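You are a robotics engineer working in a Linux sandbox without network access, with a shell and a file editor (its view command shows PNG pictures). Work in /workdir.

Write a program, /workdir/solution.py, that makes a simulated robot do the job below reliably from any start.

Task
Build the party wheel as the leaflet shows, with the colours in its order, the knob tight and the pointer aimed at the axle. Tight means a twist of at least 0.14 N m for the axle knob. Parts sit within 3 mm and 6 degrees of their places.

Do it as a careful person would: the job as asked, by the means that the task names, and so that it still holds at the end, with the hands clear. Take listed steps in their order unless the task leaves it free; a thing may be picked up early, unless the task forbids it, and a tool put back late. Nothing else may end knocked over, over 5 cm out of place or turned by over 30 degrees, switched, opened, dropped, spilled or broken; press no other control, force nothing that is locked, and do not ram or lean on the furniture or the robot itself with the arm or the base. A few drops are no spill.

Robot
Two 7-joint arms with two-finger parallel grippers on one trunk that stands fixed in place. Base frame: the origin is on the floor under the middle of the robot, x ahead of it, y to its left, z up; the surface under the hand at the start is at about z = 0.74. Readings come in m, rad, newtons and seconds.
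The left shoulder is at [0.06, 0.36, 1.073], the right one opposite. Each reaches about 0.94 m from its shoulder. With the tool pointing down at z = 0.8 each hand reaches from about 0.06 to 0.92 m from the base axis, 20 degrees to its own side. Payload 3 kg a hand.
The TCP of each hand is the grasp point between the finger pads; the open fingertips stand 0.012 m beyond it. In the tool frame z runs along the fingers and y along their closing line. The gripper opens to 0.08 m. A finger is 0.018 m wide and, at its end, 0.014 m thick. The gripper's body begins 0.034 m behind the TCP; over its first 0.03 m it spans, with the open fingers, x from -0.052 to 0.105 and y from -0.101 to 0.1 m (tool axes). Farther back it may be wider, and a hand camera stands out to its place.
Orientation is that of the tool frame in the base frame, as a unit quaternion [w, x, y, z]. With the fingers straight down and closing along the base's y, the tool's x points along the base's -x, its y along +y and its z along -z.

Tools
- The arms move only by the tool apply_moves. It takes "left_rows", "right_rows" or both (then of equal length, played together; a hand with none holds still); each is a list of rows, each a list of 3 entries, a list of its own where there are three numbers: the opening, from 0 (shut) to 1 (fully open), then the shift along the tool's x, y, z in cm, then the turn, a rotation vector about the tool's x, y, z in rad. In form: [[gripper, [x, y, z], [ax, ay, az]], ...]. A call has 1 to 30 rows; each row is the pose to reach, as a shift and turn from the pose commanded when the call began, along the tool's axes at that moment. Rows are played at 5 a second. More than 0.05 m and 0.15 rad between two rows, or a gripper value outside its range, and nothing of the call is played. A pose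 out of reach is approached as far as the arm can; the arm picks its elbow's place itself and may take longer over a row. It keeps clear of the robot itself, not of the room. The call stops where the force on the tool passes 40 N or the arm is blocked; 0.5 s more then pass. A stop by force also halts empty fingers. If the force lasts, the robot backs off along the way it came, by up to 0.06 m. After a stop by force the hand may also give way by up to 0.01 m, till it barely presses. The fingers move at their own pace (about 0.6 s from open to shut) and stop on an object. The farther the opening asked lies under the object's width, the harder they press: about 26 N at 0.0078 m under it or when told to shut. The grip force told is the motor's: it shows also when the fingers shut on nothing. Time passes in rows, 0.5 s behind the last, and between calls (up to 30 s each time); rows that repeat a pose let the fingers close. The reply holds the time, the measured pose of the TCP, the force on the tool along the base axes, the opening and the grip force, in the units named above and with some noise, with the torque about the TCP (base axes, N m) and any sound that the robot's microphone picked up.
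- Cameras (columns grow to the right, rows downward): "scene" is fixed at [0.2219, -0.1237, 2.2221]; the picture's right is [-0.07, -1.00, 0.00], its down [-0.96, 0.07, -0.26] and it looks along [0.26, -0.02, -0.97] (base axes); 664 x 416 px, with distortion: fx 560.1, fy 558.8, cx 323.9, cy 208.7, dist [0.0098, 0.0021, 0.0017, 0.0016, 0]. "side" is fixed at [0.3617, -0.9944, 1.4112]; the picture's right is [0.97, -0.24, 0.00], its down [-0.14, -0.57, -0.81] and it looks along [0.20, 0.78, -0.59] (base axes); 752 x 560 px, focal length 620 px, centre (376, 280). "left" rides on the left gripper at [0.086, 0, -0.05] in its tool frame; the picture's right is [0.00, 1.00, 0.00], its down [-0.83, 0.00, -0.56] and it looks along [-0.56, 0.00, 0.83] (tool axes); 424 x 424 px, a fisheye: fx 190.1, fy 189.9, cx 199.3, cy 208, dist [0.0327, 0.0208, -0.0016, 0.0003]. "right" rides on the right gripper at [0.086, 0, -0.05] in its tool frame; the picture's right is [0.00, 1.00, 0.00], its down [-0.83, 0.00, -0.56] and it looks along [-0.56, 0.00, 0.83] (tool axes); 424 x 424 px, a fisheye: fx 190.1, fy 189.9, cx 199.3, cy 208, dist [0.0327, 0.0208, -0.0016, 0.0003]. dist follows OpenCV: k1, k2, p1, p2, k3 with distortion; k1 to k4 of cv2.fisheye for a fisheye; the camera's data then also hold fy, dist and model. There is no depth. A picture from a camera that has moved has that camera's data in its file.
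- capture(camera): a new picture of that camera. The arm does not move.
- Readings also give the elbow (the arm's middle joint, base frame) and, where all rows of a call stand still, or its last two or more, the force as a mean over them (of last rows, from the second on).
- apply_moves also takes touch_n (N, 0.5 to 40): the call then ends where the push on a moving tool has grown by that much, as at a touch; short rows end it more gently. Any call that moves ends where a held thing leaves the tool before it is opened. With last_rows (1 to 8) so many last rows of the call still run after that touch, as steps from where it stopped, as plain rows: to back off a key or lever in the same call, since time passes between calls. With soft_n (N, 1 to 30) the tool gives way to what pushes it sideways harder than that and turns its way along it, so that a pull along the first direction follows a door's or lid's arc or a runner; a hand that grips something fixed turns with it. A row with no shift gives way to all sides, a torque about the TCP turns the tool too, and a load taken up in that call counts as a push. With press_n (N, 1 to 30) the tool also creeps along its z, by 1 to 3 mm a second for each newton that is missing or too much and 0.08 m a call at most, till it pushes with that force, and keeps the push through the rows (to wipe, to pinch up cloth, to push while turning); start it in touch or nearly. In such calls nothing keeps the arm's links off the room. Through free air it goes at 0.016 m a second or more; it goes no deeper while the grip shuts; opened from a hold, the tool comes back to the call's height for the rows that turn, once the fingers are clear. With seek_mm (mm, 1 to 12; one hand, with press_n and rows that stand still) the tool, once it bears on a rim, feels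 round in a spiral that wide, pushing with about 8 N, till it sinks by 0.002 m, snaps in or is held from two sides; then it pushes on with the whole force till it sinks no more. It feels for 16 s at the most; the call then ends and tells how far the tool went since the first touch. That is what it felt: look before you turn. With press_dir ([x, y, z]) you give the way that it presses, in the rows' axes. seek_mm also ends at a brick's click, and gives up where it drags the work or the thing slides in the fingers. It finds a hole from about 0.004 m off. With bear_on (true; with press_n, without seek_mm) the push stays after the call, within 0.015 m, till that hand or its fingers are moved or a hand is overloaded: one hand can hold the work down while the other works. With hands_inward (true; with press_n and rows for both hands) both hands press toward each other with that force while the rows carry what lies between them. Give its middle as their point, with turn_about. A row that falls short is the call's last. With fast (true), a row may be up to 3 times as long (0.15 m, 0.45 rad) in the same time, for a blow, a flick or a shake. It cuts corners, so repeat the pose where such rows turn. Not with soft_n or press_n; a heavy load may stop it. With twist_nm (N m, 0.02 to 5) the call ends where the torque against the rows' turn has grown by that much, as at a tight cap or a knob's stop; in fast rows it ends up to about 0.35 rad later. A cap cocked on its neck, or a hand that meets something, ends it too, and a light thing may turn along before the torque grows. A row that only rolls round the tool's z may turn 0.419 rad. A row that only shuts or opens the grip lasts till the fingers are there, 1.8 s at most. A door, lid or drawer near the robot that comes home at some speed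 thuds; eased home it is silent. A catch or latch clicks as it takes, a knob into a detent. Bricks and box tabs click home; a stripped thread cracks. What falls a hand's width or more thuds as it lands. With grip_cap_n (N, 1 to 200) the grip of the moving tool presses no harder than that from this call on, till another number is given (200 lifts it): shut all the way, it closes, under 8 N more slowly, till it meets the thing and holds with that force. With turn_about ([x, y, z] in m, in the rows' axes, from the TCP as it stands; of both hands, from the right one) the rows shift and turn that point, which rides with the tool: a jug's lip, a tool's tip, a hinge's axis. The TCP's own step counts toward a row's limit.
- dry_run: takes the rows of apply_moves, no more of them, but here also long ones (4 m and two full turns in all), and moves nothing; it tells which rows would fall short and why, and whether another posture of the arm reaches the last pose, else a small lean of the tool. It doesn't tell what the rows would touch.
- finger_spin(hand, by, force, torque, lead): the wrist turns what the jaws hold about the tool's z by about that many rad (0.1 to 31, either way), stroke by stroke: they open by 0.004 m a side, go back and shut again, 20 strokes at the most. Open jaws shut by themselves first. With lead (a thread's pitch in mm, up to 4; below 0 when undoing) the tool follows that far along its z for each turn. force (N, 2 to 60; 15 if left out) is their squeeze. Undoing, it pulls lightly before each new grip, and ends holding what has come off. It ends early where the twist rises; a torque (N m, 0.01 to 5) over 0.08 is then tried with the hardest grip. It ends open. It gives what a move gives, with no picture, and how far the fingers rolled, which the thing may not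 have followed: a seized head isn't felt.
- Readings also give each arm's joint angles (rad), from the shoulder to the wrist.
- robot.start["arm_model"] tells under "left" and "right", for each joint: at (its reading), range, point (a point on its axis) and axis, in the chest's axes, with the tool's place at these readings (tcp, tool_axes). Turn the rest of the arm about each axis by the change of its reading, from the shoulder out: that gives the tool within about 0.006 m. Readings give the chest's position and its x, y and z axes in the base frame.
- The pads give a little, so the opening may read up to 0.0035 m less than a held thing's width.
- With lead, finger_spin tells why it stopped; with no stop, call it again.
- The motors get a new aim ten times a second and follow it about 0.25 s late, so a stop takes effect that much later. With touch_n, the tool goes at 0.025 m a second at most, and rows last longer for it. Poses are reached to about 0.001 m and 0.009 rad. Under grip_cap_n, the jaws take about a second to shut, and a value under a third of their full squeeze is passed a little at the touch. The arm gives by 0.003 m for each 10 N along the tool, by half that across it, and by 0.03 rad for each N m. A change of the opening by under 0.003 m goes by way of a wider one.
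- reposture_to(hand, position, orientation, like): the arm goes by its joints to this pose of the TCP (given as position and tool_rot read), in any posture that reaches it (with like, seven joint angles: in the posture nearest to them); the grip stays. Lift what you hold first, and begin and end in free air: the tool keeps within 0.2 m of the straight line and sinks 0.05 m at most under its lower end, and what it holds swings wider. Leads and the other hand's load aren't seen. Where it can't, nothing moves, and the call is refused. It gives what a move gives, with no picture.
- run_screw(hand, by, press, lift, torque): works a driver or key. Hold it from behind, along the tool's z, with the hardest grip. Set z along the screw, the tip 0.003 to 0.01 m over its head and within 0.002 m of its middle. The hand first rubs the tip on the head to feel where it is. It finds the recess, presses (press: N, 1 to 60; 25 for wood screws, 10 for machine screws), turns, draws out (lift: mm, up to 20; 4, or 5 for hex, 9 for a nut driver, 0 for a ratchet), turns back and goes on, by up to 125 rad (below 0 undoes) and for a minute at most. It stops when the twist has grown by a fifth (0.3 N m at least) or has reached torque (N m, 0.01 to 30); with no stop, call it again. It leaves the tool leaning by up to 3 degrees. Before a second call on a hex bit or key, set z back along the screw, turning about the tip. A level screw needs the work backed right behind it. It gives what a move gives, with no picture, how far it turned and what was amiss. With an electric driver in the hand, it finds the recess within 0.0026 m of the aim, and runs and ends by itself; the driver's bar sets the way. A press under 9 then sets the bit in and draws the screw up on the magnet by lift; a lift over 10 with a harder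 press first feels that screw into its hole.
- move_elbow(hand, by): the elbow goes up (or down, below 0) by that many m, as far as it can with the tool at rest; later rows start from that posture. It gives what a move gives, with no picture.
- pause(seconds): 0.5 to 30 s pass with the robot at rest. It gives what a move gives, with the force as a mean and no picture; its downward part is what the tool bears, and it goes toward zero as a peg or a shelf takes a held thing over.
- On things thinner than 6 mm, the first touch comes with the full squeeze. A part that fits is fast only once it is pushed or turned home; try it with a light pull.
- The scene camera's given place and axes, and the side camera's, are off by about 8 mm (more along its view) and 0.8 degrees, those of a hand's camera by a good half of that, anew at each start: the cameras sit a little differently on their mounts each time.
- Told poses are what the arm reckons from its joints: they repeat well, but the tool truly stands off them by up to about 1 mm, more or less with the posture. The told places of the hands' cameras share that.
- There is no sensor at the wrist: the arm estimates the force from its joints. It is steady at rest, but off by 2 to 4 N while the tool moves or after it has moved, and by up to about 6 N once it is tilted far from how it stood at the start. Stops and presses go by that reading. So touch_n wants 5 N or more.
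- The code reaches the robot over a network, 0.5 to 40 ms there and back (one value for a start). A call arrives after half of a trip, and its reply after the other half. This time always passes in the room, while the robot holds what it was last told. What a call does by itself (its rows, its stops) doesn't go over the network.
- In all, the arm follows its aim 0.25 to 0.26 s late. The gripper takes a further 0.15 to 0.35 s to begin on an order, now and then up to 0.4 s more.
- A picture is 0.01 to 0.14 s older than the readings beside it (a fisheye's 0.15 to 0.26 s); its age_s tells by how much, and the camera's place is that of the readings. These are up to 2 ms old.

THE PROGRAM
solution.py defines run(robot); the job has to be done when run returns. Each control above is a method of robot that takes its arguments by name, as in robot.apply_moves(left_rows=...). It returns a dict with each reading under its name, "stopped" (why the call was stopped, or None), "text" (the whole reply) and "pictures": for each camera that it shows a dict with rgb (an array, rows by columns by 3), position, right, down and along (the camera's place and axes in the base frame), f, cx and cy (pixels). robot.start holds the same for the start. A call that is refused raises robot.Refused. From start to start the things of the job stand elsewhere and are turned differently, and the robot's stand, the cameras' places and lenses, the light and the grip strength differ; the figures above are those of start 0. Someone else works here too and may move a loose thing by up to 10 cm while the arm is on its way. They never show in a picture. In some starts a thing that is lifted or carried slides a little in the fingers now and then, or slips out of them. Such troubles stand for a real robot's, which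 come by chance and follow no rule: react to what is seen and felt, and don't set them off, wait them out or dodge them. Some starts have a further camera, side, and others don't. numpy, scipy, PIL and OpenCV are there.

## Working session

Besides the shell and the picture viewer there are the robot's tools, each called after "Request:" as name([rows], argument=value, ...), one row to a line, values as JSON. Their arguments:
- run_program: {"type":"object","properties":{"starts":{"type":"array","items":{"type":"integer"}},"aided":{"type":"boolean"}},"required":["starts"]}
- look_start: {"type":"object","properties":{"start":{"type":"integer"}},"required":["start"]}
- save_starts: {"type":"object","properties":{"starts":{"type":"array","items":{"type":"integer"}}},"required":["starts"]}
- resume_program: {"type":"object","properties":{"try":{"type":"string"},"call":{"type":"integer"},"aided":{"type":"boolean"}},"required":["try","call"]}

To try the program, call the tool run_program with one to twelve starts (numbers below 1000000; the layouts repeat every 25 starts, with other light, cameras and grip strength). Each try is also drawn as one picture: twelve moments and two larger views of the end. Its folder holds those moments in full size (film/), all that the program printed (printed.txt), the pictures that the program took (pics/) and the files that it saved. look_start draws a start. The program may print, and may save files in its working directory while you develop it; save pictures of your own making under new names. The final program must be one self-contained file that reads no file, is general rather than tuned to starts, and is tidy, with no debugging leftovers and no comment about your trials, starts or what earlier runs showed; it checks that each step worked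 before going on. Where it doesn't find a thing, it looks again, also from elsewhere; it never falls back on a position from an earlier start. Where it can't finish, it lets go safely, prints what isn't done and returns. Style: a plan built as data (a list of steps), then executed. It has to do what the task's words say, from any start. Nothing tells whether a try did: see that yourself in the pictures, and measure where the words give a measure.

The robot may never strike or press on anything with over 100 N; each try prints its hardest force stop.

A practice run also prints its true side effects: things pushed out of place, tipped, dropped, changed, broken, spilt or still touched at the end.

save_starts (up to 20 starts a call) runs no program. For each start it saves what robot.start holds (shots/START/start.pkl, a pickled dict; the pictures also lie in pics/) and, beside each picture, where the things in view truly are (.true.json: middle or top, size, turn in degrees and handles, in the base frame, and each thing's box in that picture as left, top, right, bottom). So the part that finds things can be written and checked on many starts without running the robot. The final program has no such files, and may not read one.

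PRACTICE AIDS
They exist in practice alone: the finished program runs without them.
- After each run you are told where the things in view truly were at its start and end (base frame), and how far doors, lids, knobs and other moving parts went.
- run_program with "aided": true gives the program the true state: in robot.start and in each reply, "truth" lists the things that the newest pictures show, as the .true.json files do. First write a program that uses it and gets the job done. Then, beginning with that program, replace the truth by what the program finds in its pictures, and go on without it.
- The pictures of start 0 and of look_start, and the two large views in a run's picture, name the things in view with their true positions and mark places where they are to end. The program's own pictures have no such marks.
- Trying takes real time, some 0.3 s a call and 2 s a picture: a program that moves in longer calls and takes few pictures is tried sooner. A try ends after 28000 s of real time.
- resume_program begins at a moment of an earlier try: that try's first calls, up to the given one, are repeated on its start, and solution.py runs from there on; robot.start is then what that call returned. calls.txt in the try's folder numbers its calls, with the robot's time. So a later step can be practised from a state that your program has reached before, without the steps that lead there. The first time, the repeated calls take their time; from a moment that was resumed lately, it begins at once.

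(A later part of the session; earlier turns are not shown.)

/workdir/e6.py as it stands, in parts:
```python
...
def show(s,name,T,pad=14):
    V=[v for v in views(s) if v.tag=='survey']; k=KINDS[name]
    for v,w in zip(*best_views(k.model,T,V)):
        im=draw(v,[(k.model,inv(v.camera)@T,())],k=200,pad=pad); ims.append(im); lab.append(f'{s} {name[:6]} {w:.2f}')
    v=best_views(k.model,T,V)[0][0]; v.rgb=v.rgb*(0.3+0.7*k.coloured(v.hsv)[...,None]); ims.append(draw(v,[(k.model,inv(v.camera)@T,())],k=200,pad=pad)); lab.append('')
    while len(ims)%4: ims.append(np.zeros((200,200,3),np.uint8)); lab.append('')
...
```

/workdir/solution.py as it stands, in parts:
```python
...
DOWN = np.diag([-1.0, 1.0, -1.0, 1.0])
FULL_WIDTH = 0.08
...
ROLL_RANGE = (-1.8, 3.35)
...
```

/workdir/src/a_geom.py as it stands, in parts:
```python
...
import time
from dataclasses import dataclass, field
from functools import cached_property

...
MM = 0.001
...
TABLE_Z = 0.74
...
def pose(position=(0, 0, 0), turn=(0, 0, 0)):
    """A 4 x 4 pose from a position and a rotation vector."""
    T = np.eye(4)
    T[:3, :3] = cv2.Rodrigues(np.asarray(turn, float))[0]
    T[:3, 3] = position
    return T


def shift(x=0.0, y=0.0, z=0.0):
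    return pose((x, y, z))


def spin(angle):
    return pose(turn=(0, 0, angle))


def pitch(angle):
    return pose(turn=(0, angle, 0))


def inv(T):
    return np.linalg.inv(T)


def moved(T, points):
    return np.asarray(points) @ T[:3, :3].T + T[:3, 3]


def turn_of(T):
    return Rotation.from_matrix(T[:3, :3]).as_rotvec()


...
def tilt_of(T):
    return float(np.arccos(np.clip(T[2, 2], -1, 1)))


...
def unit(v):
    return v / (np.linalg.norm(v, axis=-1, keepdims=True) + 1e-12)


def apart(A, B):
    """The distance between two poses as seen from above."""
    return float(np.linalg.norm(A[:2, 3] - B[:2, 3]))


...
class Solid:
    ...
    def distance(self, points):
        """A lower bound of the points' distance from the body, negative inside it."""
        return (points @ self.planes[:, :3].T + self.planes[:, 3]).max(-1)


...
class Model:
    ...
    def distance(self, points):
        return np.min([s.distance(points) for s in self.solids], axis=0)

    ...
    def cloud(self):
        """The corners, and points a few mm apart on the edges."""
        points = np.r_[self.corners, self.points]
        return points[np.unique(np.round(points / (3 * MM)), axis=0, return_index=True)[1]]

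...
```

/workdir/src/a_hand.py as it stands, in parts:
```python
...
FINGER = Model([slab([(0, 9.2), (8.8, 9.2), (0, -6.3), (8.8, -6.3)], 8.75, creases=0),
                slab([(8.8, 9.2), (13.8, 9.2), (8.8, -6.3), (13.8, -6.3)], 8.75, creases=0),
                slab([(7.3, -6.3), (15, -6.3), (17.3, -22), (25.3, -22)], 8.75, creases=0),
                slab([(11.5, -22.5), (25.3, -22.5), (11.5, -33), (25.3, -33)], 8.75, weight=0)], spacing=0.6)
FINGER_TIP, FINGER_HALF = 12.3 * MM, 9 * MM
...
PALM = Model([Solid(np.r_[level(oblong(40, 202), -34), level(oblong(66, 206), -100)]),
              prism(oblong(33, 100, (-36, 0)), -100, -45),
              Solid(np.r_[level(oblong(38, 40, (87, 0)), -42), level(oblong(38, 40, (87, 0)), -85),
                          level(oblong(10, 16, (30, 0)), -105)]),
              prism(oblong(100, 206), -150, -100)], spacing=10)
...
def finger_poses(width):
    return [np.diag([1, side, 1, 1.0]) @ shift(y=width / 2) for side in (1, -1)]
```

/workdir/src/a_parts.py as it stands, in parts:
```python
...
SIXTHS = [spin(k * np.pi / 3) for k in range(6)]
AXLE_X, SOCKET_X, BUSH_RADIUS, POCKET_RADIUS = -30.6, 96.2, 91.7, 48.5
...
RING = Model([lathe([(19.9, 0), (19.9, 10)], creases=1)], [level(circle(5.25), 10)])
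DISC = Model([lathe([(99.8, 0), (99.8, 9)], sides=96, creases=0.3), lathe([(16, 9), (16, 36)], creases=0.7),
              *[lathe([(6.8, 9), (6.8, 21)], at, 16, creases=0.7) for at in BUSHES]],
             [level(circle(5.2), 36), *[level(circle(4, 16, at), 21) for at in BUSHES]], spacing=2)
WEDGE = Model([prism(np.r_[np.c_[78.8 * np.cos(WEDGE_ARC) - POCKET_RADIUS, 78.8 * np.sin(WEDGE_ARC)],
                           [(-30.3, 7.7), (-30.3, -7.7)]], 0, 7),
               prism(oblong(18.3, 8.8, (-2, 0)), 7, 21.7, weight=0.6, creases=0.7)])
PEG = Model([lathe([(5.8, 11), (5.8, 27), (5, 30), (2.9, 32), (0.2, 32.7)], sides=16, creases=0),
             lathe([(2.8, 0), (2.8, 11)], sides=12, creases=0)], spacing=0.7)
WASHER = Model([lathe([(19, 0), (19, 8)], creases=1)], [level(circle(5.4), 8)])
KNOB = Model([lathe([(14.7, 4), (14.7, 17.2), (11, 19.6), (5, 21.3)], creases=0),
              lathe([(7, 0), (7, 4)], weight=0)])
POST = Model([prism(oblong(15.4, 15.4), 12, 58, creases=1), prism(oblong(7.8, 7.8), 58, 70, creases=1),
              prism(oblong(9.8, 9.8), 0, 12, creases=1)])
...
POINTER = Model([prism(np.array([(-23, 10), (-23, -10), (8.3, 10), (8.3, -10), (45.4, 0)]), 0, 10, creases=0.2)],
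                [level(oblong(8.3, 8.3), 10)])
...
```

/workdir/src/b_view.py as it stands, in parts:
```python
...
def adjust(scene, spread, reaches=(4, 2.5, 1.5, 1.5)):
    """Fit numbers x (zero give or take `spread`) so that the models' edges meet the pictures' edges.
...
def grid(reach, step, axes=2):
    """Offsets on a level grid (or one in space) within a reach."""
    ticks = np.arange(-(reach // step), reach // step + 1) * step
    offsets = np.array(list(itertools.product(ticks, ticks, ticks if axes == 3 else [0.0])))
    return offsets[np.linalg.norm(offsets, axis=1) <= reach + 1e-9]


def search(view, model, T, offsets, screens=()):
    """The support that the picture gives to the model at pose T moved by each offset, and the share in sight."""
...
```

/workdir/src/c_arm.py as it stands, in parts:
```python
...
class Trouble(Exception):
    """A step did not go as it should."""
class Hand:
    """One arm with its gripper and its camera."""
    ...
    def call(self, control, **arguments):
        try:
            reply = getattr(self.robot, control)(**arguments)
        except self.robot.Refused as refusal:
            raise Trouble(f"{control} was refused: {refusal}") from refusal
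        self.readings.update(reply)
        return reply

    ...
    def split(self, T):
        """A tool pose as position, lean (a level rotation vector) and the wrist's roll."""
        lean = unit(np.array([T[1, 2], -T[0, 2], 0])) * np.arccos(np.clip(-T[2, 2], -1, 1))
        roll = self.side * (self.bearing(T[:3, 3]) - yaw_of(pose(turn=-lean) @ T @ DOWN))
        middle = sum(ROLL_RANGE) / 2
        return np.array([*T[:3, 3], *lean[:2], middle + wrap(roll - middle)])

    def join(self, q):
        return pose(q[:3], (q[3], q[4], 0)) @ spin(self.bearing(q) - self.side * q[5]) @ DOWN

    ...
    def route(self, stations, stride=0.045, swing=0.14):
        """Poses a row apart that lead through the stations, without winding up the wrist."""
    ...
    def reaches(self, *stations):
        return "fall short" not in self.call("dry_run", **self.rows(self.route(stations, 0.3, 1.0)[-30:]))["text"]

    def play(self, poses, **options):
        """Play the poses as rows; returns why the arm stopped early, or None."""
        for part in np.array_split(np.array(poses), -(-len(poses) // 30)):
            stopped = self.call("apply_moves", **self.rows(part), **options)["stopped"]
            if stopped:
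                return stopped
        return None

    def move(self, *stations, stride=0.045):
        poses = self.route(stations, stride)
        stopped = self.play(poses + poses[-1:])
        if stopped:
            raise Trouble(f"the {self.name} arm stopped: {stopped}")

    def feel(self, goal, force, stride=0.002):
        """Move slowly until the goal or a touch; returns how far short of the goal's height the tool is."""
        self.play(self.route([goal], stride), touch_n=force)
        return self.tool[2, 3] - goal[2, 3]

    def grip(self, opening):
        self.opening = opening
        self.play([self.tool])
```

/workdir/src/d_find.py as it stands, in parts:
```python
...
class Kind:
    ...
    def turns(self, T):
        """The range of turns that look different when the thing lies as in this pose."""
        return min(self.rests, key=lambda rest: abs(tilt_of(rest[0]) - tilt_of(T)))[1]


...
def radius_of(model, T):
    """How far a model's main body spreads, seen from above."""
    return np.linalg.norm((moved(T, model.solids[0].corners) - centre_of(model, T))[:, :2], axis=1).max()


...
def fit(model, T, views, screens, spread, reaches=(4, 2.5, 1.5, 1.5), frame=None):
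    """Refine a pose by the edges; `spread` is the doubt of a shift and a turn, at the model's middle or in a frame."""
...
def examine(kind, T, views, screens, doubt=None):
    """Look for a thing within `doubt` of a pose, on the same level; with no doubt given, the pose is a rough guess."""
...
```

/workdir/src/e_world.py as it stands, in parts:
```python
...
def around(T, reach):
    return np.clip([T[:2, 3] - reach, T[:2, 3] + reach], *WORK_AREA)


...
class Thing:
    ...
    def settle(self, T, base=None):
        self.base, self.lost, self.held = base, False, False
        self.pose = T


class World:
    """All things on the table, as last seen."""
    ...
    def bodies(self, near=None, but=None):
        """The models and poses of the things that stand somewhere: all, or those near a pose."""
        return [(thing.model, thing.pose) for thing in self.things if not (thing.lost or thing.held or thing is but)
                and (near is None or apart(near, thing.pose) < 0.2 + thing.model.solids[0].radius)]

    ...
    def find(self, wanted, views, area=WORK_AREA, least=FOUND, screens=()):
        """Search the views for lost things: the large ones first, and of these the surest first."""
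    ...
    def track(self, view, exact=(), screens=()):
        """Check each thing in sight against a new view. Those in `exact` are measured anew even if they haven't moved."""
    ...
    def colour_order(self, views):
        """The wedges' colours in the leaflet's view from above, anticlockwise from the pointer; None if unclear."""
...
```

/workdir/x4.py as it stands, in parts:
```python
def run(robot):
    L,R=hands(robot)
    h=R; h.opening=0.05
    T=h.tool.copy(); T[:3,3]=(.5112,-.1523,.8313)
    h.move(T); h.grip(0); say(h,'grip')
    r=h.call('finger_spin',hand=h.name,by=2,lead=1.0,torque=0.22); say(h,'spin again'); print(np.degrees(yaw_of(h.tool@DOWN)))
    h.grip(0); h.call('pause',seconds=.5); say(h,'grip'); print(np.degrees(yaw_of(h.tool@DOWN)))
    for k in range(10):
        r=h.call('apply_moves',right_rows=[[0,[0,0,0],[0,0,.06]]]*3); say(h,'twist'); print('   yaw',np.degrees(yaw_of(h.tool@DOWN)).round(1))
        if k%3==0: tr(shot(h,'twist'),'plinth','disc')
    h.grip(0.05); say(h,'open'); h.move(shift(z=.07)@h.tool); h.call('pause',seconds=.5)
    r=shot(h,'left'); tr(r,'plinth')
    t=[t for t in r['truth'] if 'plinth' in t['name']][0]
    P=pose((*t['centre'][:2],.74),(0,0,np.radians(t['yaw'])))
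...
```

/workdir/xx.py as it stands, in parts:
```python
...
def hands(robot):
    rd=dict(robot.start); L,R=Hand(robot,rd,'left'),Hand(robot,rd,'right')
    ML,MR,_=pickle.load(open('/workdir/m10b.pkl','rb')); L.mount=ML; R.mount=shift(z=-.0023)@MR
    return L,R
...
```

```bash
cd /workdir; cat > src/f_plan.py <<'E'


# ---------------------------------------------------------------- choosing grasps and ways

HOVER = shift(z=0.05)
PLAY = 0.014
LEANS = np.radians([0, 15, 25, 35, 45, -15, -25])
ROOM_LIMITS = np.array([1.1, 0.65])
ANY_TURN = [spin(np.radians(a)) for a in range(0, 360, 15)]


def all_round(width):
    return dict.fromkeys(range(0, 360, 15), width)


# For each part: the point between the pads, and its width for each turn of the hand (mm and degrees).
GRIPS = {RING: ((0, 0, 14.8), all_round(39.8)),
         DISC: ((0, 0, 28), all_round(32)),
         WEDGE: ((-2, 0, 21.7), {0: 9, 180: 9, 90: 18.3, 270: 18.3}),
         PEG: ((0, 0, 27), all_round(11.6)),
         WASHER: ((0, 0, 14.5), all_round(38)),
         KNOB: ((0, 0, 18), all_round(29.4)),
         POST: ((0, 0, 50), dict.fromkeys((0, 90, 180, 270), 15.4)),
         POINTER: ((0, 0, 14.5), {0: 20, 180: 20})}


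class Room:
    """What a hand and its load have to keep clear of."""

    def __init__(self, bodies):
        self.cloud = np.concatenate([np.zeros((0, 3))] + [moved(T, model.cloud) for model, T in bodies])
        self.large = [(model, inv(T), moved(T, model.corners)) for model, T in bodies
                      if model.solids[0].radius > 0.08]

    def clearance(self, bodies, table=True):
        gaps = [0.03]
        for model, T in bodies:
            corners = moved(T, model.corners)
            low, high = corners.min(0) - 0.03, corners.max(0) + 0.03
            near = self.cloud[((self.cloud > low) & (self.cloud < high)).all(1)]
            gaps.append(model.distance(moved(inv(T), near)).min(initial=1))
            gaps += [m.distance(moved(S, corners)).min() for m, S, bounds in self.large
                     if (bounds.max(0) > low).all() and (bounds.min(0) < high).all()]
            gaps.append((ROOM_LIMITS - corners[:, :2]).min())
            if table:
                gaps.append(corners[:, 2].min() - TABLE_Z)
        return min(gaps)

    def strain(self, hand, T, opening):
        """How awkward a pose is for a hand; infinite where it can't be taken."""
        slack, roll = hand.slack(T), hand.split(T)[5]
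        if slack < 0.012 or not ROLL_RANGE[0] < roll < ROLL_RANGE[1] or hand.side * T[1, 3] < -0.36:
            return np.inf
        outward = T[:2, 2] @ unit(T[:2, 3] - hand.shoulder[:2])
        body, fingers = self.clearance(hand.body(T)), self.clearance(hand.fingers(T, opening), table=False)
        if body < 3 * MM or fingers < 1.2 * MM or (T[2, 2] > -0.65 and outward > 0.4):
            return np.inf
        return (max(0, 1 - slack / 0.05) ** 2 * 2 + max(0, 1 - body / 0.02) ** 2 * 3 + max(0, 1 - fingers / 0.008) ** 2 * 2
                + ((roll - sum(ROLL_RANGE) / 2) / 2.5) ** 4 + 3 * max(0, -hand.side * T[1, 3] - 0.1)
                + 10 * slack * max(0, outward))

    def way(self, hand, goal, load=()):
        """Stations that lead a hand and its load to a goal past everything."""
        def clearance(T):
            return self.clearance(hand.body(T) + hand.fingers(T, hand.opening) + [(m, T @ S) for m, S in load])

        def raised(T, z, back):
            return shift(*(back * unit(hand.shoulder[:2] - T[:2, 3])), max(0, z - T[2, 3])) @ T

        start, ways = hand.tool, []
        wanted = min(0.02, clearance(start) - MM, clearance(goal) - MM)
        top = max(start[2, 3], goal[2, 3])
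        options = [[goal]] + [[raised(start, z, 0), raised(start, z, back), raised(goal, z, back), raised(goal, z, 0), goal]
                              for back in (0, 0.1) for z in (top, top + 0.04, top + 0.1)]
        for stations in options:
            stations = [T for T, after in zip(stations, stations[1:] + [None])
                        if after is None or not (np.allclose(T, after) or np.allclose(T, start))]
            poses = hand.route(stations, 0.02)
            if min(hand.slack(T) for T in poses) > min(0.005, hand.slack(start) - MM):
                ways.append((min(clearance(T) for T in poses), stations))
                if ways[-1][0] >= wanted:
                    break
        gap, stations = max(ways, key=lambda way: way[0], default=(-1, None))
        if gap < min(wanted, 5 * MM):
            raise Trouble(f"there is no clear way for the {hand.name} hand")
        return stations


@dataclass
class Grasp:
    """A hand's hold on a thing: `grip` is the tool's pose in the thing's frame."""
    thing: Thing
    hand: Hand
    grip: np.ndarray
    width: float
    cost: float
    relay: np.ndarray = None

    @property
    def opening(self):
        return self.width + PLAY


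def grasps(thing, T, hands, room):
    """The ways to take a thing that lies in this pose, easiest first."""
    point, widths = GRIPS[thing.model]
    point, floor = moved(T, np.array(point) * MM), moved(T, thing.model.corners)[:, 2].min()
    own, found = Room([(thing.model, T)]), []
    for (turn, width), lean in itertools.product(widths.items(), LEANS):
        closing = (T @ spin(np.radians(turn)))[:3, 1]
        if abs(closing[2]) > 0.2:
            continue
        depth = FINGER_TIP * np.cos(lean) + FINGER_HALF * abs(np.sin(lean))
        tool = (shift(point[0], point[1], depth + max(point[2] - FINGER_TIP, floor + 1.5 * MM))
                @ spin(np.arctan2(-closing[0], closing[1])) @ DOWN @ pitch(lean))
        if own.clearance([(PALM, tool)]) > 3 * MM:
            for hand in hands:
                cost = room.strain(hand, tool, width * MM + PLAY) + abs(lean) * (2 if lean > 0 else 3)
                found.append(Grasp(thing, hand, inv(T) @ tool, width * MM, cost + 0.3 * apart(hand.tool, tool)))
    return sorted((grasp for grasp in found if grasp.cost < np.inf), key=lambda grasp: grasp.cost)


class Goals:
    """The poses in which a thing may be put, and how awkward each is with a given grasp."""

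    def __init__(self, poses, room, straight=False):
        self.poses, self.room, self.straight, self.known = poses, room, straight, {}

    def ranked(self, grasp):
        """(cost, index) of the goals that can be reached, easiest first."""
        costs = []
        for tool in np.array(self.poses) @ grasp.grip:
            key = (grasp.hand.name, grasp.width, tuple(tool.round(4).ravel()))
            if key not in self.known:
                lean = np.arcsin(np.clip(tool[2, 0], -1, 1))
                self.known[key] = (np.inf if self.straight and abs(lean) > 0.1 else
                                   self.room.strain(grasp.hand, tool, grasp.opening) + abs(lean) * (1 if lean > 0 else 8))
            costs.append(self.known[key])
        return sorted((cost, i) for i, cost in enumerate(costs) if cost < np.inf)

    def transfers(self, picks, margin=1.0):
        """(cost, grasp, goal) for the easiest ways to bring a thing to one of the goals."""
        found = []
        for grasp in picks:
            if found and grasp.cost > min(cost for cost, _, _ in found) + margin:
                break
            found += [(grasp.cost + cost, grasp, self.poses[i]) for cost, i in self.ranked(grasp)[:2]]
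        return sorted(found, key=lambda transfer: transfer[0])


def free_spots(model, room, near, count):
    """Places on the open table for a thing, well clear of the others and not far from a pose."""
    spots = [shift(x, y, TABLE_Z) for x in np.arange(0.38, 0.76, 0.04) for y in np.arange(-0.5, 0.37, 0.04)]
    radius = radius_of(model, np.eye(4))
    gaps = [np.linalg.norm(room.cloud[:, :2] - T[:2, 3], axis=1).min(initial=1) - radius for T in spots]
    spots = [(apart(T, near) + 3 * max(0, 0.07 - gap), T) for T, gap in zip(spots, gaps)
             if gap > 0.025 and room.clearance([(model, T)], table=False) > 0.02]
    chosen = []
    for _, T in sorted(spots, key=lambda spot: spot[0]):
        if len(chosen) < count and all(apart(T, other) > 0.07 for other in chosen):
            chosen.append(T)
    return chosen
E
cat > src/g_build.py <<'E'


# ---------------------------------------------------------------- doing the job

SURVEY_HEIGHT = TABLE_Z + 0.2
SURVEY = {"left": [(0.5, 0.13), (0.76, 0.13), (0.78, 0.38), (0.5, 0.38)],
          "right": [(0.5, -0.13), (0.76, -0.13), (0.78, -0.38), (0.74, -0.63), (0.5, -0.63), (0.5, -0.38)]}
PARK = {"left": shift(0.45, 0.44, 1.03) @ DOWN, "right": shift(0.44, -0.62, 1.03) @ DOWN}
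CARRY_HEIGHT = TABLE_Z + 0.102
RELAY_COST = {PEG: 12, POST: 8}
THREAD_PITCH, TIGHT = 1.0, 0.22
SPARE_TRIES = 7


@dataclass
class Step:
    """A step of the leaflet. `seats` gives each part's possible poses in the frame of the base; heights are over them."""
    title: str
    base: str
    seats: dict
    entry: float
    let_go: float = 0.0
    dodge: float = 0.0
    thread: float = 0.0


class Builder:
    """The two hands, what they know of the table, and the skills that the steps need."""

    def __init__(self, robot):
        readings = dict(robot.start)
        self.hands = [Hand(robot, readings, name) for name in ("left", "right")]
        self.world = World()
        self.grasp = None
        self.busy = None

    # ---- moving and looking

    def other(self, hand):
        return self.hands[self.hands[0] is hand]

    def room(self, but=None):
        return Room(self.world.bodies(but=but))

    def load(self, hand):
        """What a hand holds, as a list of model and pose in the tool's frame."""
        return [(self.grasp.thing.model, inv(self.grasp.grip))] if self.grasp and self.grasp.hand is hand else []

    def go(self, hand, goal):
        other = self.other(hand)
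        room = Room(self.world.bodies() + other.body(other.tool) + other.fingers(other.tool, other.opening))
        hand.move(*room.way(hand, goal, self.load(hand)))

    def park(self, hand):
        if np.linalg.norm((hand.tool - PARK[hand.name])[:3, 3]) > 0.02:
            self.go(hand, PARK[hand.name])

    def travel(self, hand, goal):
        self.park(self.other(hand))
        self.busy = hand
        self.go(hand, goal)

    def look(self, hand, exact=()):
        view, other = hand.look(), self.other(hand)
        screens = [(model, h.tool @ S) for h in self.hands for model, S in self.load(h)] + other.body(other.tool)
        view.scores = self.world.track(view, exact, screens)
        return view

    def vantage(self, hand, T, turn, height=SURVEY_HEIGHT):
        """A pose from which a hand's camera sees a place well."""
        room, position = self.room(), np.array([*T[:2, 3], height])
        for _ in range(20):
            tool = hand.join([*position, 0, 0, sum(ROLL_RANGE) / 2 + turn])
            if hand.slack(tool) > 0.04 and room.clearance(hand.body(tool) + hand.fingers(tool, FULL_WIDTH)) > 0.025:
                break
            position[:2] += 0.02 * unit(np.array([0.5, 0.2 * hand.side]) - position[:2])
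        return tool

    # ---- getting to know the table

    def survey(self):
        views = {hand: [] for hand in self.hands}
        for hand in self.hands:
            hand.opening = FULL_WIDTH
            for x, y in SURVEY[hand.name]:
                self.travel(hand, shift(x, y, SURVEY_HEIGHT) @ DOWN)
                views[hand].append(hand.look())
        return views

    def get_ready(self):
        """Find the cameras' true places and the things, and read the leaflet. Returns the order of the colours."""
        views = self.survey()
        for hand in self.hands:
            hand.mount = mount_by_fingers(views[hand])
        seen = sum(views.values(), [])
        self.world.find(self.world.things, seen)
        self.find_lost([self.world[name] for name in ("plinth", "disc", "leaflet")])
        for hand in self.hands:
            hand.mount = mount_by_landmarks(views[hand], [self.world["plinth"], self.world["disc"]])
        hand = self.hands[1]
        for turn in (0, -0.6, 0.6):
            order = self.world.colour_order(seen)
            if order:
                return order
            self.travel(hand, self.vantage(hand, self.world["leaflet"].pose @ shift(-0.1, -0.12), turn - 0.8))
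            seen = [self.look(hand)]
        raise Trouble("the leaflet can't be read")

    def find_lost(self, things):
        """Look for lost things, first where they were last, then all over the table."""
        for thing in things:
            if thing.lost and thing.place is not None:
                last, views = thing.pose, []
                hand = self.hands[int(last[1, 3] < 0)]
                hand.opening = FULL_WIDTH
                for turn in (-0.8, 0.8, -2.0):
                    self.travel(hand, self.vantage(hand, last, turn))
                    views.append(self.look(hand))
                    self.world.find(self.world.things, views, around(last, 0.2), SURE if len(views) == 1 else FOUND)
                    if not thing.lost:
                        break
        if any(thing.lost for thing in things):
            self.world.find(self.world.things, sum(self.survey().values(), []))
        missing = [thing.name for thing in things if thing.lost]
        if missing:
            raise Trouble(f"not found: {', '.join(missing)}")

    # ---- choosing

    def seats(self, step, thing):
        """The seats, in the frame of the step's base, that are still free for a thing."""
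        base = self.world[step.base]
        taken = [other.place for other in self.world.things if other.fitted and other.name == thing.name]
        return [S for S in step.seats[thing.name] if all(apart(S, T) > 0.01 for T in taken)], base

    def goals(self, step, thing):
        seats, base = self.seats(step, thing)
        return Goals([shift(z=step.let_go) @ base.pose @ S for S in seats], self.room(thing), straight=step.thread > 0)

    def choose(self, step, things):
        """The easiest grasp by which one of the things can be fitted, or else be put down in a better place."""
        options = []
        for thing in things:
            room, goals = self.room(thing), self.goals(step, thing)
            picks = grasps(thing, thing.pose, self.hands, room)
            lies = 10 if tilt_of(thing.pose) > 1 else 0
            options += [(cost - lies, grasp, goal) for cost, grasp, goal in goals.transfers(picks)[:6]]
        options.sort(key=lambda option: option[0])
        easy = [option for option in options if option[0] < RELAY_COST.get(things[0].model, 6)]
        for listing in (lambda: easy, lambda: self.relays(step, things), lambda: options[len(easy):]):
            for _, grasp, goal in listing()[:8]:
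                tool = grasp.thing.pose @ grasp.grip
                if grasp.hand.reaches(HOVER @ tool, tool, HOVER @ tool, HOVER @ goal @ grasp.grip, goal @ grasp.grip):
                    return grasp
        raise Trouble(f"no hand can bring the {things[0].name} to its place")

    def relays(self, step, things):
        """Ways to put one of the things down where it can be taken and fitted with ease."""
        for thing in things:
            room, goals, options = self.room(thing), self.goals(step, thing), []
            picks = grasps(thing, thing.pose, self.hands, room)
            between = pose((thing.pose[:3, 3] + goals.poses[0][:3, 3]) / 2)
            is_round = thing.kind.rests[0][1] == 0
            for spot in free_spots(thing.model, room, between, 4):
                for poses in [spot @ np.array(ANY_TURN)] if is_round else [[spot @ turn] for turn in ANY_TURN[::3]]:
                    there = Goals(poses, room).transfers(picks, 0)[:1]
                    onward = there and goals.transfers(grasps(thing, poses[0], self.hands, room), 0)[:1]
                    if onward:
                        cost, grasp, goal = there[0]
                        options.append((cost + 2 * onward[0][0], replace(grasp, relay=goal), goal))
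            if options:
                return sorted(options, key=lambda option: option[0])
        return []

    # ---- handling

    def pick(self, grasp):
        """Take a thing and lift it. Returns False if it isn't where the grasp was chosen for."""
        thing, hand, expected = grasp.thing, grasp.hand, grasp.thing.pose
        hand.opening = grasp.opening
        self.travel(hand, HOVER @ expected @ grasp.grip)
        self.look(hand, [thing, thing.base])
        tool = thing.pose @ grasp.grip
        change = inv(expected) @ thing.pose
        if (thing.lost or apart(expected, thing.pose) > 0.008 or np.linalg.norm(turn_of(change)) > 0.3
                or self.room(thing).strain(hand, tool, grasp.opening) == np.inf):
            return False
        hand.move(shift(z=0.035) @ tool)
        if hand.feel(tool, 10, 0.005) > 2.5 * MM:
            raise Trouble(f"the fingers met something on their way to the {thing.name}")
        grasp.grip = inv(thing.pose) @ pose((0, 0, hand.tool[2, 3] - tool[2, 3])) @ tool
        hand.grip(0)
        if not -4 * MM < hand.width - grasp.width < 2.5 * MM:
            hand.grip(grasp.opening)
            raise Trouble(f"the fingers did not close on the {thing.name} as they should")
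        self.grasp, thing.held = grasp, True
        hand.move(HOVER @ tool, stride=0.017)
        self.check_hold()
        return True

    def check_hold(self):
        """Make sure that the thing is still between the fingers."""
        grasp = self.grasp
        if grasp.hand.width < grasp.width - 5 * MM:
            thing, self.grasp = grasp.thing, None
            thing.settle(grasp.hand.tool @ inv(grasp.grip))
            thing.lost = True
            raise Trouble(f"the {thing.name} slipped out of the fingers")

    def measure_hold(self, view):
        """See how the thing sits between the fingers."""
        grasp = self.grasp
        T = view.tool @ inv(grasp.grip)
        frame = pose(view.tool[:3, 3]) @ spin(np.arctan2(-view.tool[0, 1], view.tool[1, 1]))
        swing = 0.01 if grasp.thing.kind.turns(T) else 0
        T, support = fit(grasp.thing.model, T, [view], [], (2 * MM, 0.7 * MM, 0.7 * MM, 0, 0.02, swing), frame=frame)
        grasp.seen = (inv(frame) @ T @ grasp.grip @ inv(view.tool) @ frame, support[0])
        if support[0] > TRACE:
            grasp.grip = inv(T) @ view.tool

    def let_go(self, T, base=None):
        grasp, hand = self.grasp, self.grasp.hand
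        hand.grip(grasp.opening)
        self.grasp = None
        grasp.thing.settle(T, base)
        hand.move(HOVER @ hand.tool, stride=0.017)

    def set_down(self, goal=None):
        """Put the held thing on the table, at a goal or wherever there is room."""
        grasp, hand, room = self.grasp, self.grasp.hand, self.room()
        if goal is None:
            spots = free_spots(grasp.thing.model, room, hand.tool, 8)
            goals = Goals([spot @ turn @ rest for spot in spots for turn in ANY_TURN[::2]
                           for rest, _ in grasp.thing.kind.rests], room)
            ranked = goals.ranked(grasp)
            if not ranked:
                raise Trouble(f"there is no room to put the {grasp.thing.name} down")
            goal = goals.poses[ranked[0][1]]
        self.travel(hand, HOVER @ goal @ grasp.grip)
        self.check_hold()
        hand.move(shift(z=0.012) @ goal @ grasp.grip)
        hand.feel(shift(z=-MM) @ goal @ grasp.grip, 5)
        self.let_go(goal)

    def bring(self, step):
        """Carry the held thing over a seat and down to just above its mate. Returns the seat."""
        grasp, hand, thing = self.grasp, self.grasp.hand, self.grasp.thing
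        seats, base = self.seats(step, thing)
        wheel = [self.world["plinth"], self.world["disc"], base]
        for _ in range(4):
            ranked = self.goals(step, thing).ranked(grasp)
            if not ranked:
                break
            seat, before = seats[ranked[0][1]], base.pose
            dodged = seat @ shift(step.dodge)
            height = max(CARRY_HEIGHT - (before @ seat)[2, 3], step.entry + 0.015)
            self.travel(hand, shift(z=height) @ before @ dodged @ grasp.grip)
            self.check_hold()
            if thing.model is DISC:
                self.watch(self.other(hand), base)
            self.measure_hold(self.look(hand, wheel))
            if base.lost:
                break
            if apart(before @ seat, base.pose @ seat) < 0.008:
                hand.move(shift(z=step.entry + 4 * MM) @ base.pose @ dodged @ grasp.grip, stride=0.02)
                self.check_hold()
                self.measure_hold(self.look(hand, wheel))
                return seat
        raise Trouble(f"the {thing.name} can't be brought to its place")

    def watch(self, hand, thing):
        """Let the free hand look at a thing from the side."""
        hand.opening = FULL_WIDTH
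        x, y = thing.pose[:2, 3]
        self.go(hand, shift(x, y + 0.3 * hand.side, TABLE_Z + 0.22) @ spin(-hand.side * np.pi / 2) @ DOWN @ pitch(-0.3))
        self.look(hand)
        self.park(hand)

    def insert(self, step, seat):
        """Lower the held thing into its seat. Returns whether it went all the way."""
        grasp, hand = self.grasp, self.grasp.hand
        goal = self.world[step.base].pose @ seat @ grasp.grip
        hand.move(shift(z=step.entry + 2.5 * MM) @ goal)
        home = shift(z=step.let_go or step.thread - 2 * MM) @ goal
        short = hand.feel(home, 6)
        self.shorts = [short]
        if short > 3.5 * MM:
            hand.play([hand.tool] * 2, press_n=6, seek_mm=3, press_dir=(-hand.tool[2, :3]).tolist())
            self.shorts.append(hand.tool[2, 3] - home[2, 3])
            short = hand.feel(shift(z=home[2, 3] - hand.tool[2, 3]) @ hand.tool, 6)
            self.shorts.append(short)
        self.check_hold()
        return short <= 3.5 * MM

    def screw(self, step):
        """Turn the knob until the twist has reached the mark twice in a row."""
        hand, turned, stalls = self.grasp.hand, 0.0, 0
        needed = 2 * np.pi * step.thread / (THREAD_PITCH * MM)
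        while stalls < 2 and turned < 2 * needed:
            rolled = hand.call("finger_spin", hand=hand.name, by=25, lead=THREAD_PITCH, torque=TIGHT)["fingers rolled"]
            turned, stalls = turned + abs(rolled), 0 if abs(rolled) > 24 else stalls + 1 if abs(rolled) < 0.5 else 1
        self.turned = turned
        return stalls == 2 and turned > needed / 2

    def fit_in(self, step):
        """Bring the held thing to a seat, fit it there and check that it sits."""
        grasp, hand, thing, base = self.grasp, self.grasp.hand, self.grasp.thing, self.world[step.base]
        for _ in range(3):
            seat = self.bring(step)
            if self.insert(step, seat):
                break
            hand.move(shift(z=step.entry + 0.02) @ hand.tool, stride=0.01)
        else:
            raise Trouble(f"the {thing.name} does not go in")
        tight = not step.thread or self.screw(step)
        if thing.model is DISC:
            seat = step.seats["disc"][0]
        self.let_go(base.pose @ seat, base)
        thing.fitted = True
        view = self.look(hand, [self.world["plinth"], self.world["disc"], base])
        if not (tight and self.sits(thing, [view])):
            thing.settle(thing.pose)
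            thing.fitted = False
            raise Trouble(f"the {thing.name} does not sit right")

    def sits(self, thing, views):
        finding = examine(thing.kind, thing.pose, views, self.world.bodies(thing.pose, thing), 5 * MM)
        self.finding = finding
        return finding.score > 2 * TRACE and apart(finding.pose, thing.pose) < 2.5 * MM

    def recover(self):
        """After a trouble: put down what is held, and lift the hand clear."""
        hand = self.busy
        if self.grasp:
            self.check_hold()
        if hand and hand.tool[2, 3] < CARRY_HEIGHT + 0.04:
            hand.move(HOVER @ hand.tool, stride=0.017)
        if self.grasp:
            self.set_down()

    def carry_out(self, step):
        """Fit all parts of a step, with a few tries to spare."""
        things, last = [thing for thing in self.world.things if thing.name in step.seats], None
        for _ in range(2 * len(things) + SPARE_TRIES):
            loose = [thing for thing in things if not thing.fitted]
            if not loose:
                return
            try:
                if last:
                    self.recover()
                last = None
                self.find_lost([self.world[step.base]] + ([thing for thing in loose if not thing.lost] or loose))
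                grasp = self.choose(step, [thing for thing in loose if not thing.lost])
                if grasp.thing.model is DISC:
                    self.travel(grasp.hand, self.vantage(grasp.hand, self.world[step.base].pose, 0, CARRY_HEIGHT + 0.02))
                    self.look(grasp.hand, [self.world[step.base]])
                if self.pick(grasp):
                    self.fit_in(step) if grasp.relay is None else self.set_down(grasp.relay)
            except Trouble as trouble:
                print(f"{step.title}: {trouble}")
                last = trouble
        if not all(thing.fitted for thing in things):
            raise Trouble(str(last or "the parts keep moving"))
E
cat > src/h_run.py <<'E'


# ---------------------------------------------------------------- the plan

def build_plan(colour_order):
    """The leaflet's steps, in its order."""
    def on_axle(height, turns):
        return [shift(AXLE_X * MM, 0, height * MM) @ turn for turn in turns]

    def on_hub(height):
        return [shift(z=height * MM) @ turn for turn in ANY_TURN]

    pockets = {f"{colour} wedge": [sixth @ spin(np.pi / 6) @ shift(POCKET_RADIUS * MM, 0, 9 * MM)]
               for colour, sixth in zip(colour_order, SIXTHS)}
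    bushes = [sixth @ shift(BUSH_RADIUS * MM, 0, 9.5 * MM) @ turn for sixth in SIXTHS for turn in ANY_TURN]
    socket = [shift(SOCKET_X * MM, 0, 18 * MM) @ turn for turn in ANY_TURN[::6]]
    return [
        Step("ring onto the axle", "plinth", {"ring": on_axle(18, ANY_TURN)}, entry=63 * MM, let_go=20 * MM),
        Step("disc onto the axle", "plinth", {"disc": on_axle(28, SIXTHS)}, entry=53 * MM),
        Step("wedges into the disc", "disc", pockets, entry=7 * MM, dodge=3 * MM),
        Step("pegs into the rim", "disc", {"peg": bushes}, entry=11.5 * MM),
        Step("washer onto the axle", "disc", {"washer": on_hub(36)}, entry=17 * MM),
        Step("knob screwed tight", "disc", {"knob": on_hub(45)}, entry=8 * MM, thread=7 * MM),
        Step("post into the socket", "plinth", {"post": socket}, entry=14 * MM),
        Step("pointer onto the post", "plinth", {"pointer": [shift(SOCKET_X * MM, 0, 75.5 * MM) @ spin(np.pi)]},
             entry=12.5 * MM),
    ]


def run(robot):
    builder = Builder(robot)
    remaining = ["finding the parts", "all steps of the leaflet"]
    try:
        plan = build_plan(builder.get_ready())
        for k, step in enumerate(plan):
            remaining = [later.title for later in plan[k:]]
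            builder.carry_out(step)
        print("The party wheel is built.")
    except Trouble as trouble:
        print(f"Stopped: {trouble}. Not done: {'; '.join(remaining)}.")
    for act in (builder.recover, *(partial(builder.park, hand) for hand in builder.hands)):
        try:
            act()
        except Trouble as trouble:
            print(f"While clearing the hands: {trouble}")
E
cat >> src/d_find.py <<'E'


def mount_by_fingers(views):
    """Where a camera sits on its hand, from where the fingers show. The views are told of it."""
    view, offsets = views[0], grid(16 * MM, 1.5 * MM, axes=3)
    support = sum(search(view, model, T, offsets)[0] for model, T in view.fingers())
    rough = pose(-offsets[support.argmax()] @ view.tool[:3, :3]) @ view.mount
    x, _ = adjust(lambda x: [(view, FINGER, inv(pose(x) @ rough) @ F, ()) for F in finger_poses(view.width)], [2 * MM] * 3)
    for view in views:
        view.mount = pose(x) @ rough
    return view.mount


def mount_by_landmarks(views, things):
    """A camera's place and turn on its hand, from the fingers and from large things seen in several views."""
    shown = [(view, k) for view in views for k, thing in enumerate(things)
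             if examine(thing.kind, thing.pose, [view], [], 4 * MM).score > 0.3]

    def scene(x):
        mount = views[0].mount @ pose(x[:3], x[3:6])
        poses = [shift(*y[:2]) @ thing.pose @ spin(y[2]) for thing, y in zip(things, x[6:].reshape(-1, 3))]
        fingers = [(FINGER, inv(mount) @ F) for F in finger_poses(views[0].width)]
        return ([(view, model, F, ()) for view in views[:2] for model, F in fingers]
                + [(view, things[k].model, inv(view.tool @ mount) @ poses[k], fingers) for view, k in shown])

    x, _ = adjust(scene, [2 * MM] * 3 + [0.008] * 3 + [3 * MM, 3 * MM, 0.03] * len(things))
    return views[0].mount @ pose(x[:3], x[3:6])
E
sed -i 's/from dataclasses import dataclass, field/from dataclasses import dataclass, replace/; s/from functools import cached_property/from functools import cached_property, partial/' src/a_geom.py
cat e5.txt
```

```text
101 46 bogpry; 100 48 bogpry; 103 35 bogpry; 102 39 bogpry; 104 37 ?; 105 38 bogpry; 106 47 bogpry; 107 45 bogpry; 108 48 bogpry; 109 49 bogpry; 
```

```bash
cd /workdir && cat e5.txt | tail -60 && wc -l src/*.py && cat mk.sh
```

```text
101 46 bogpry; 100 48 bogpry; 103 35 bogpry; 102 39 bogpry; 104 37 ?; 105 38 bogpry; 106 47 bogpry; 107 45 bogpry; 108 48 bogpry; 109 49 bogpry; 110 47 bogpry;   180 src/a_geom.py
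   27 src/a_hand.py
   44 src/a_parts.py
  213 src/b_view.py
  125 src/c_arm.py
  201 src/d_find.py
  157 src/e_world.py
  162 src/f_plan.py
  363 src/g_build.py
   45 src/h_run.py
 1517 total
#!/bin/bash
# build solution.py from the parts, plus an optional test harness
cd /workdir; cat src/[a-w]_*.py $1 > solution.py
```

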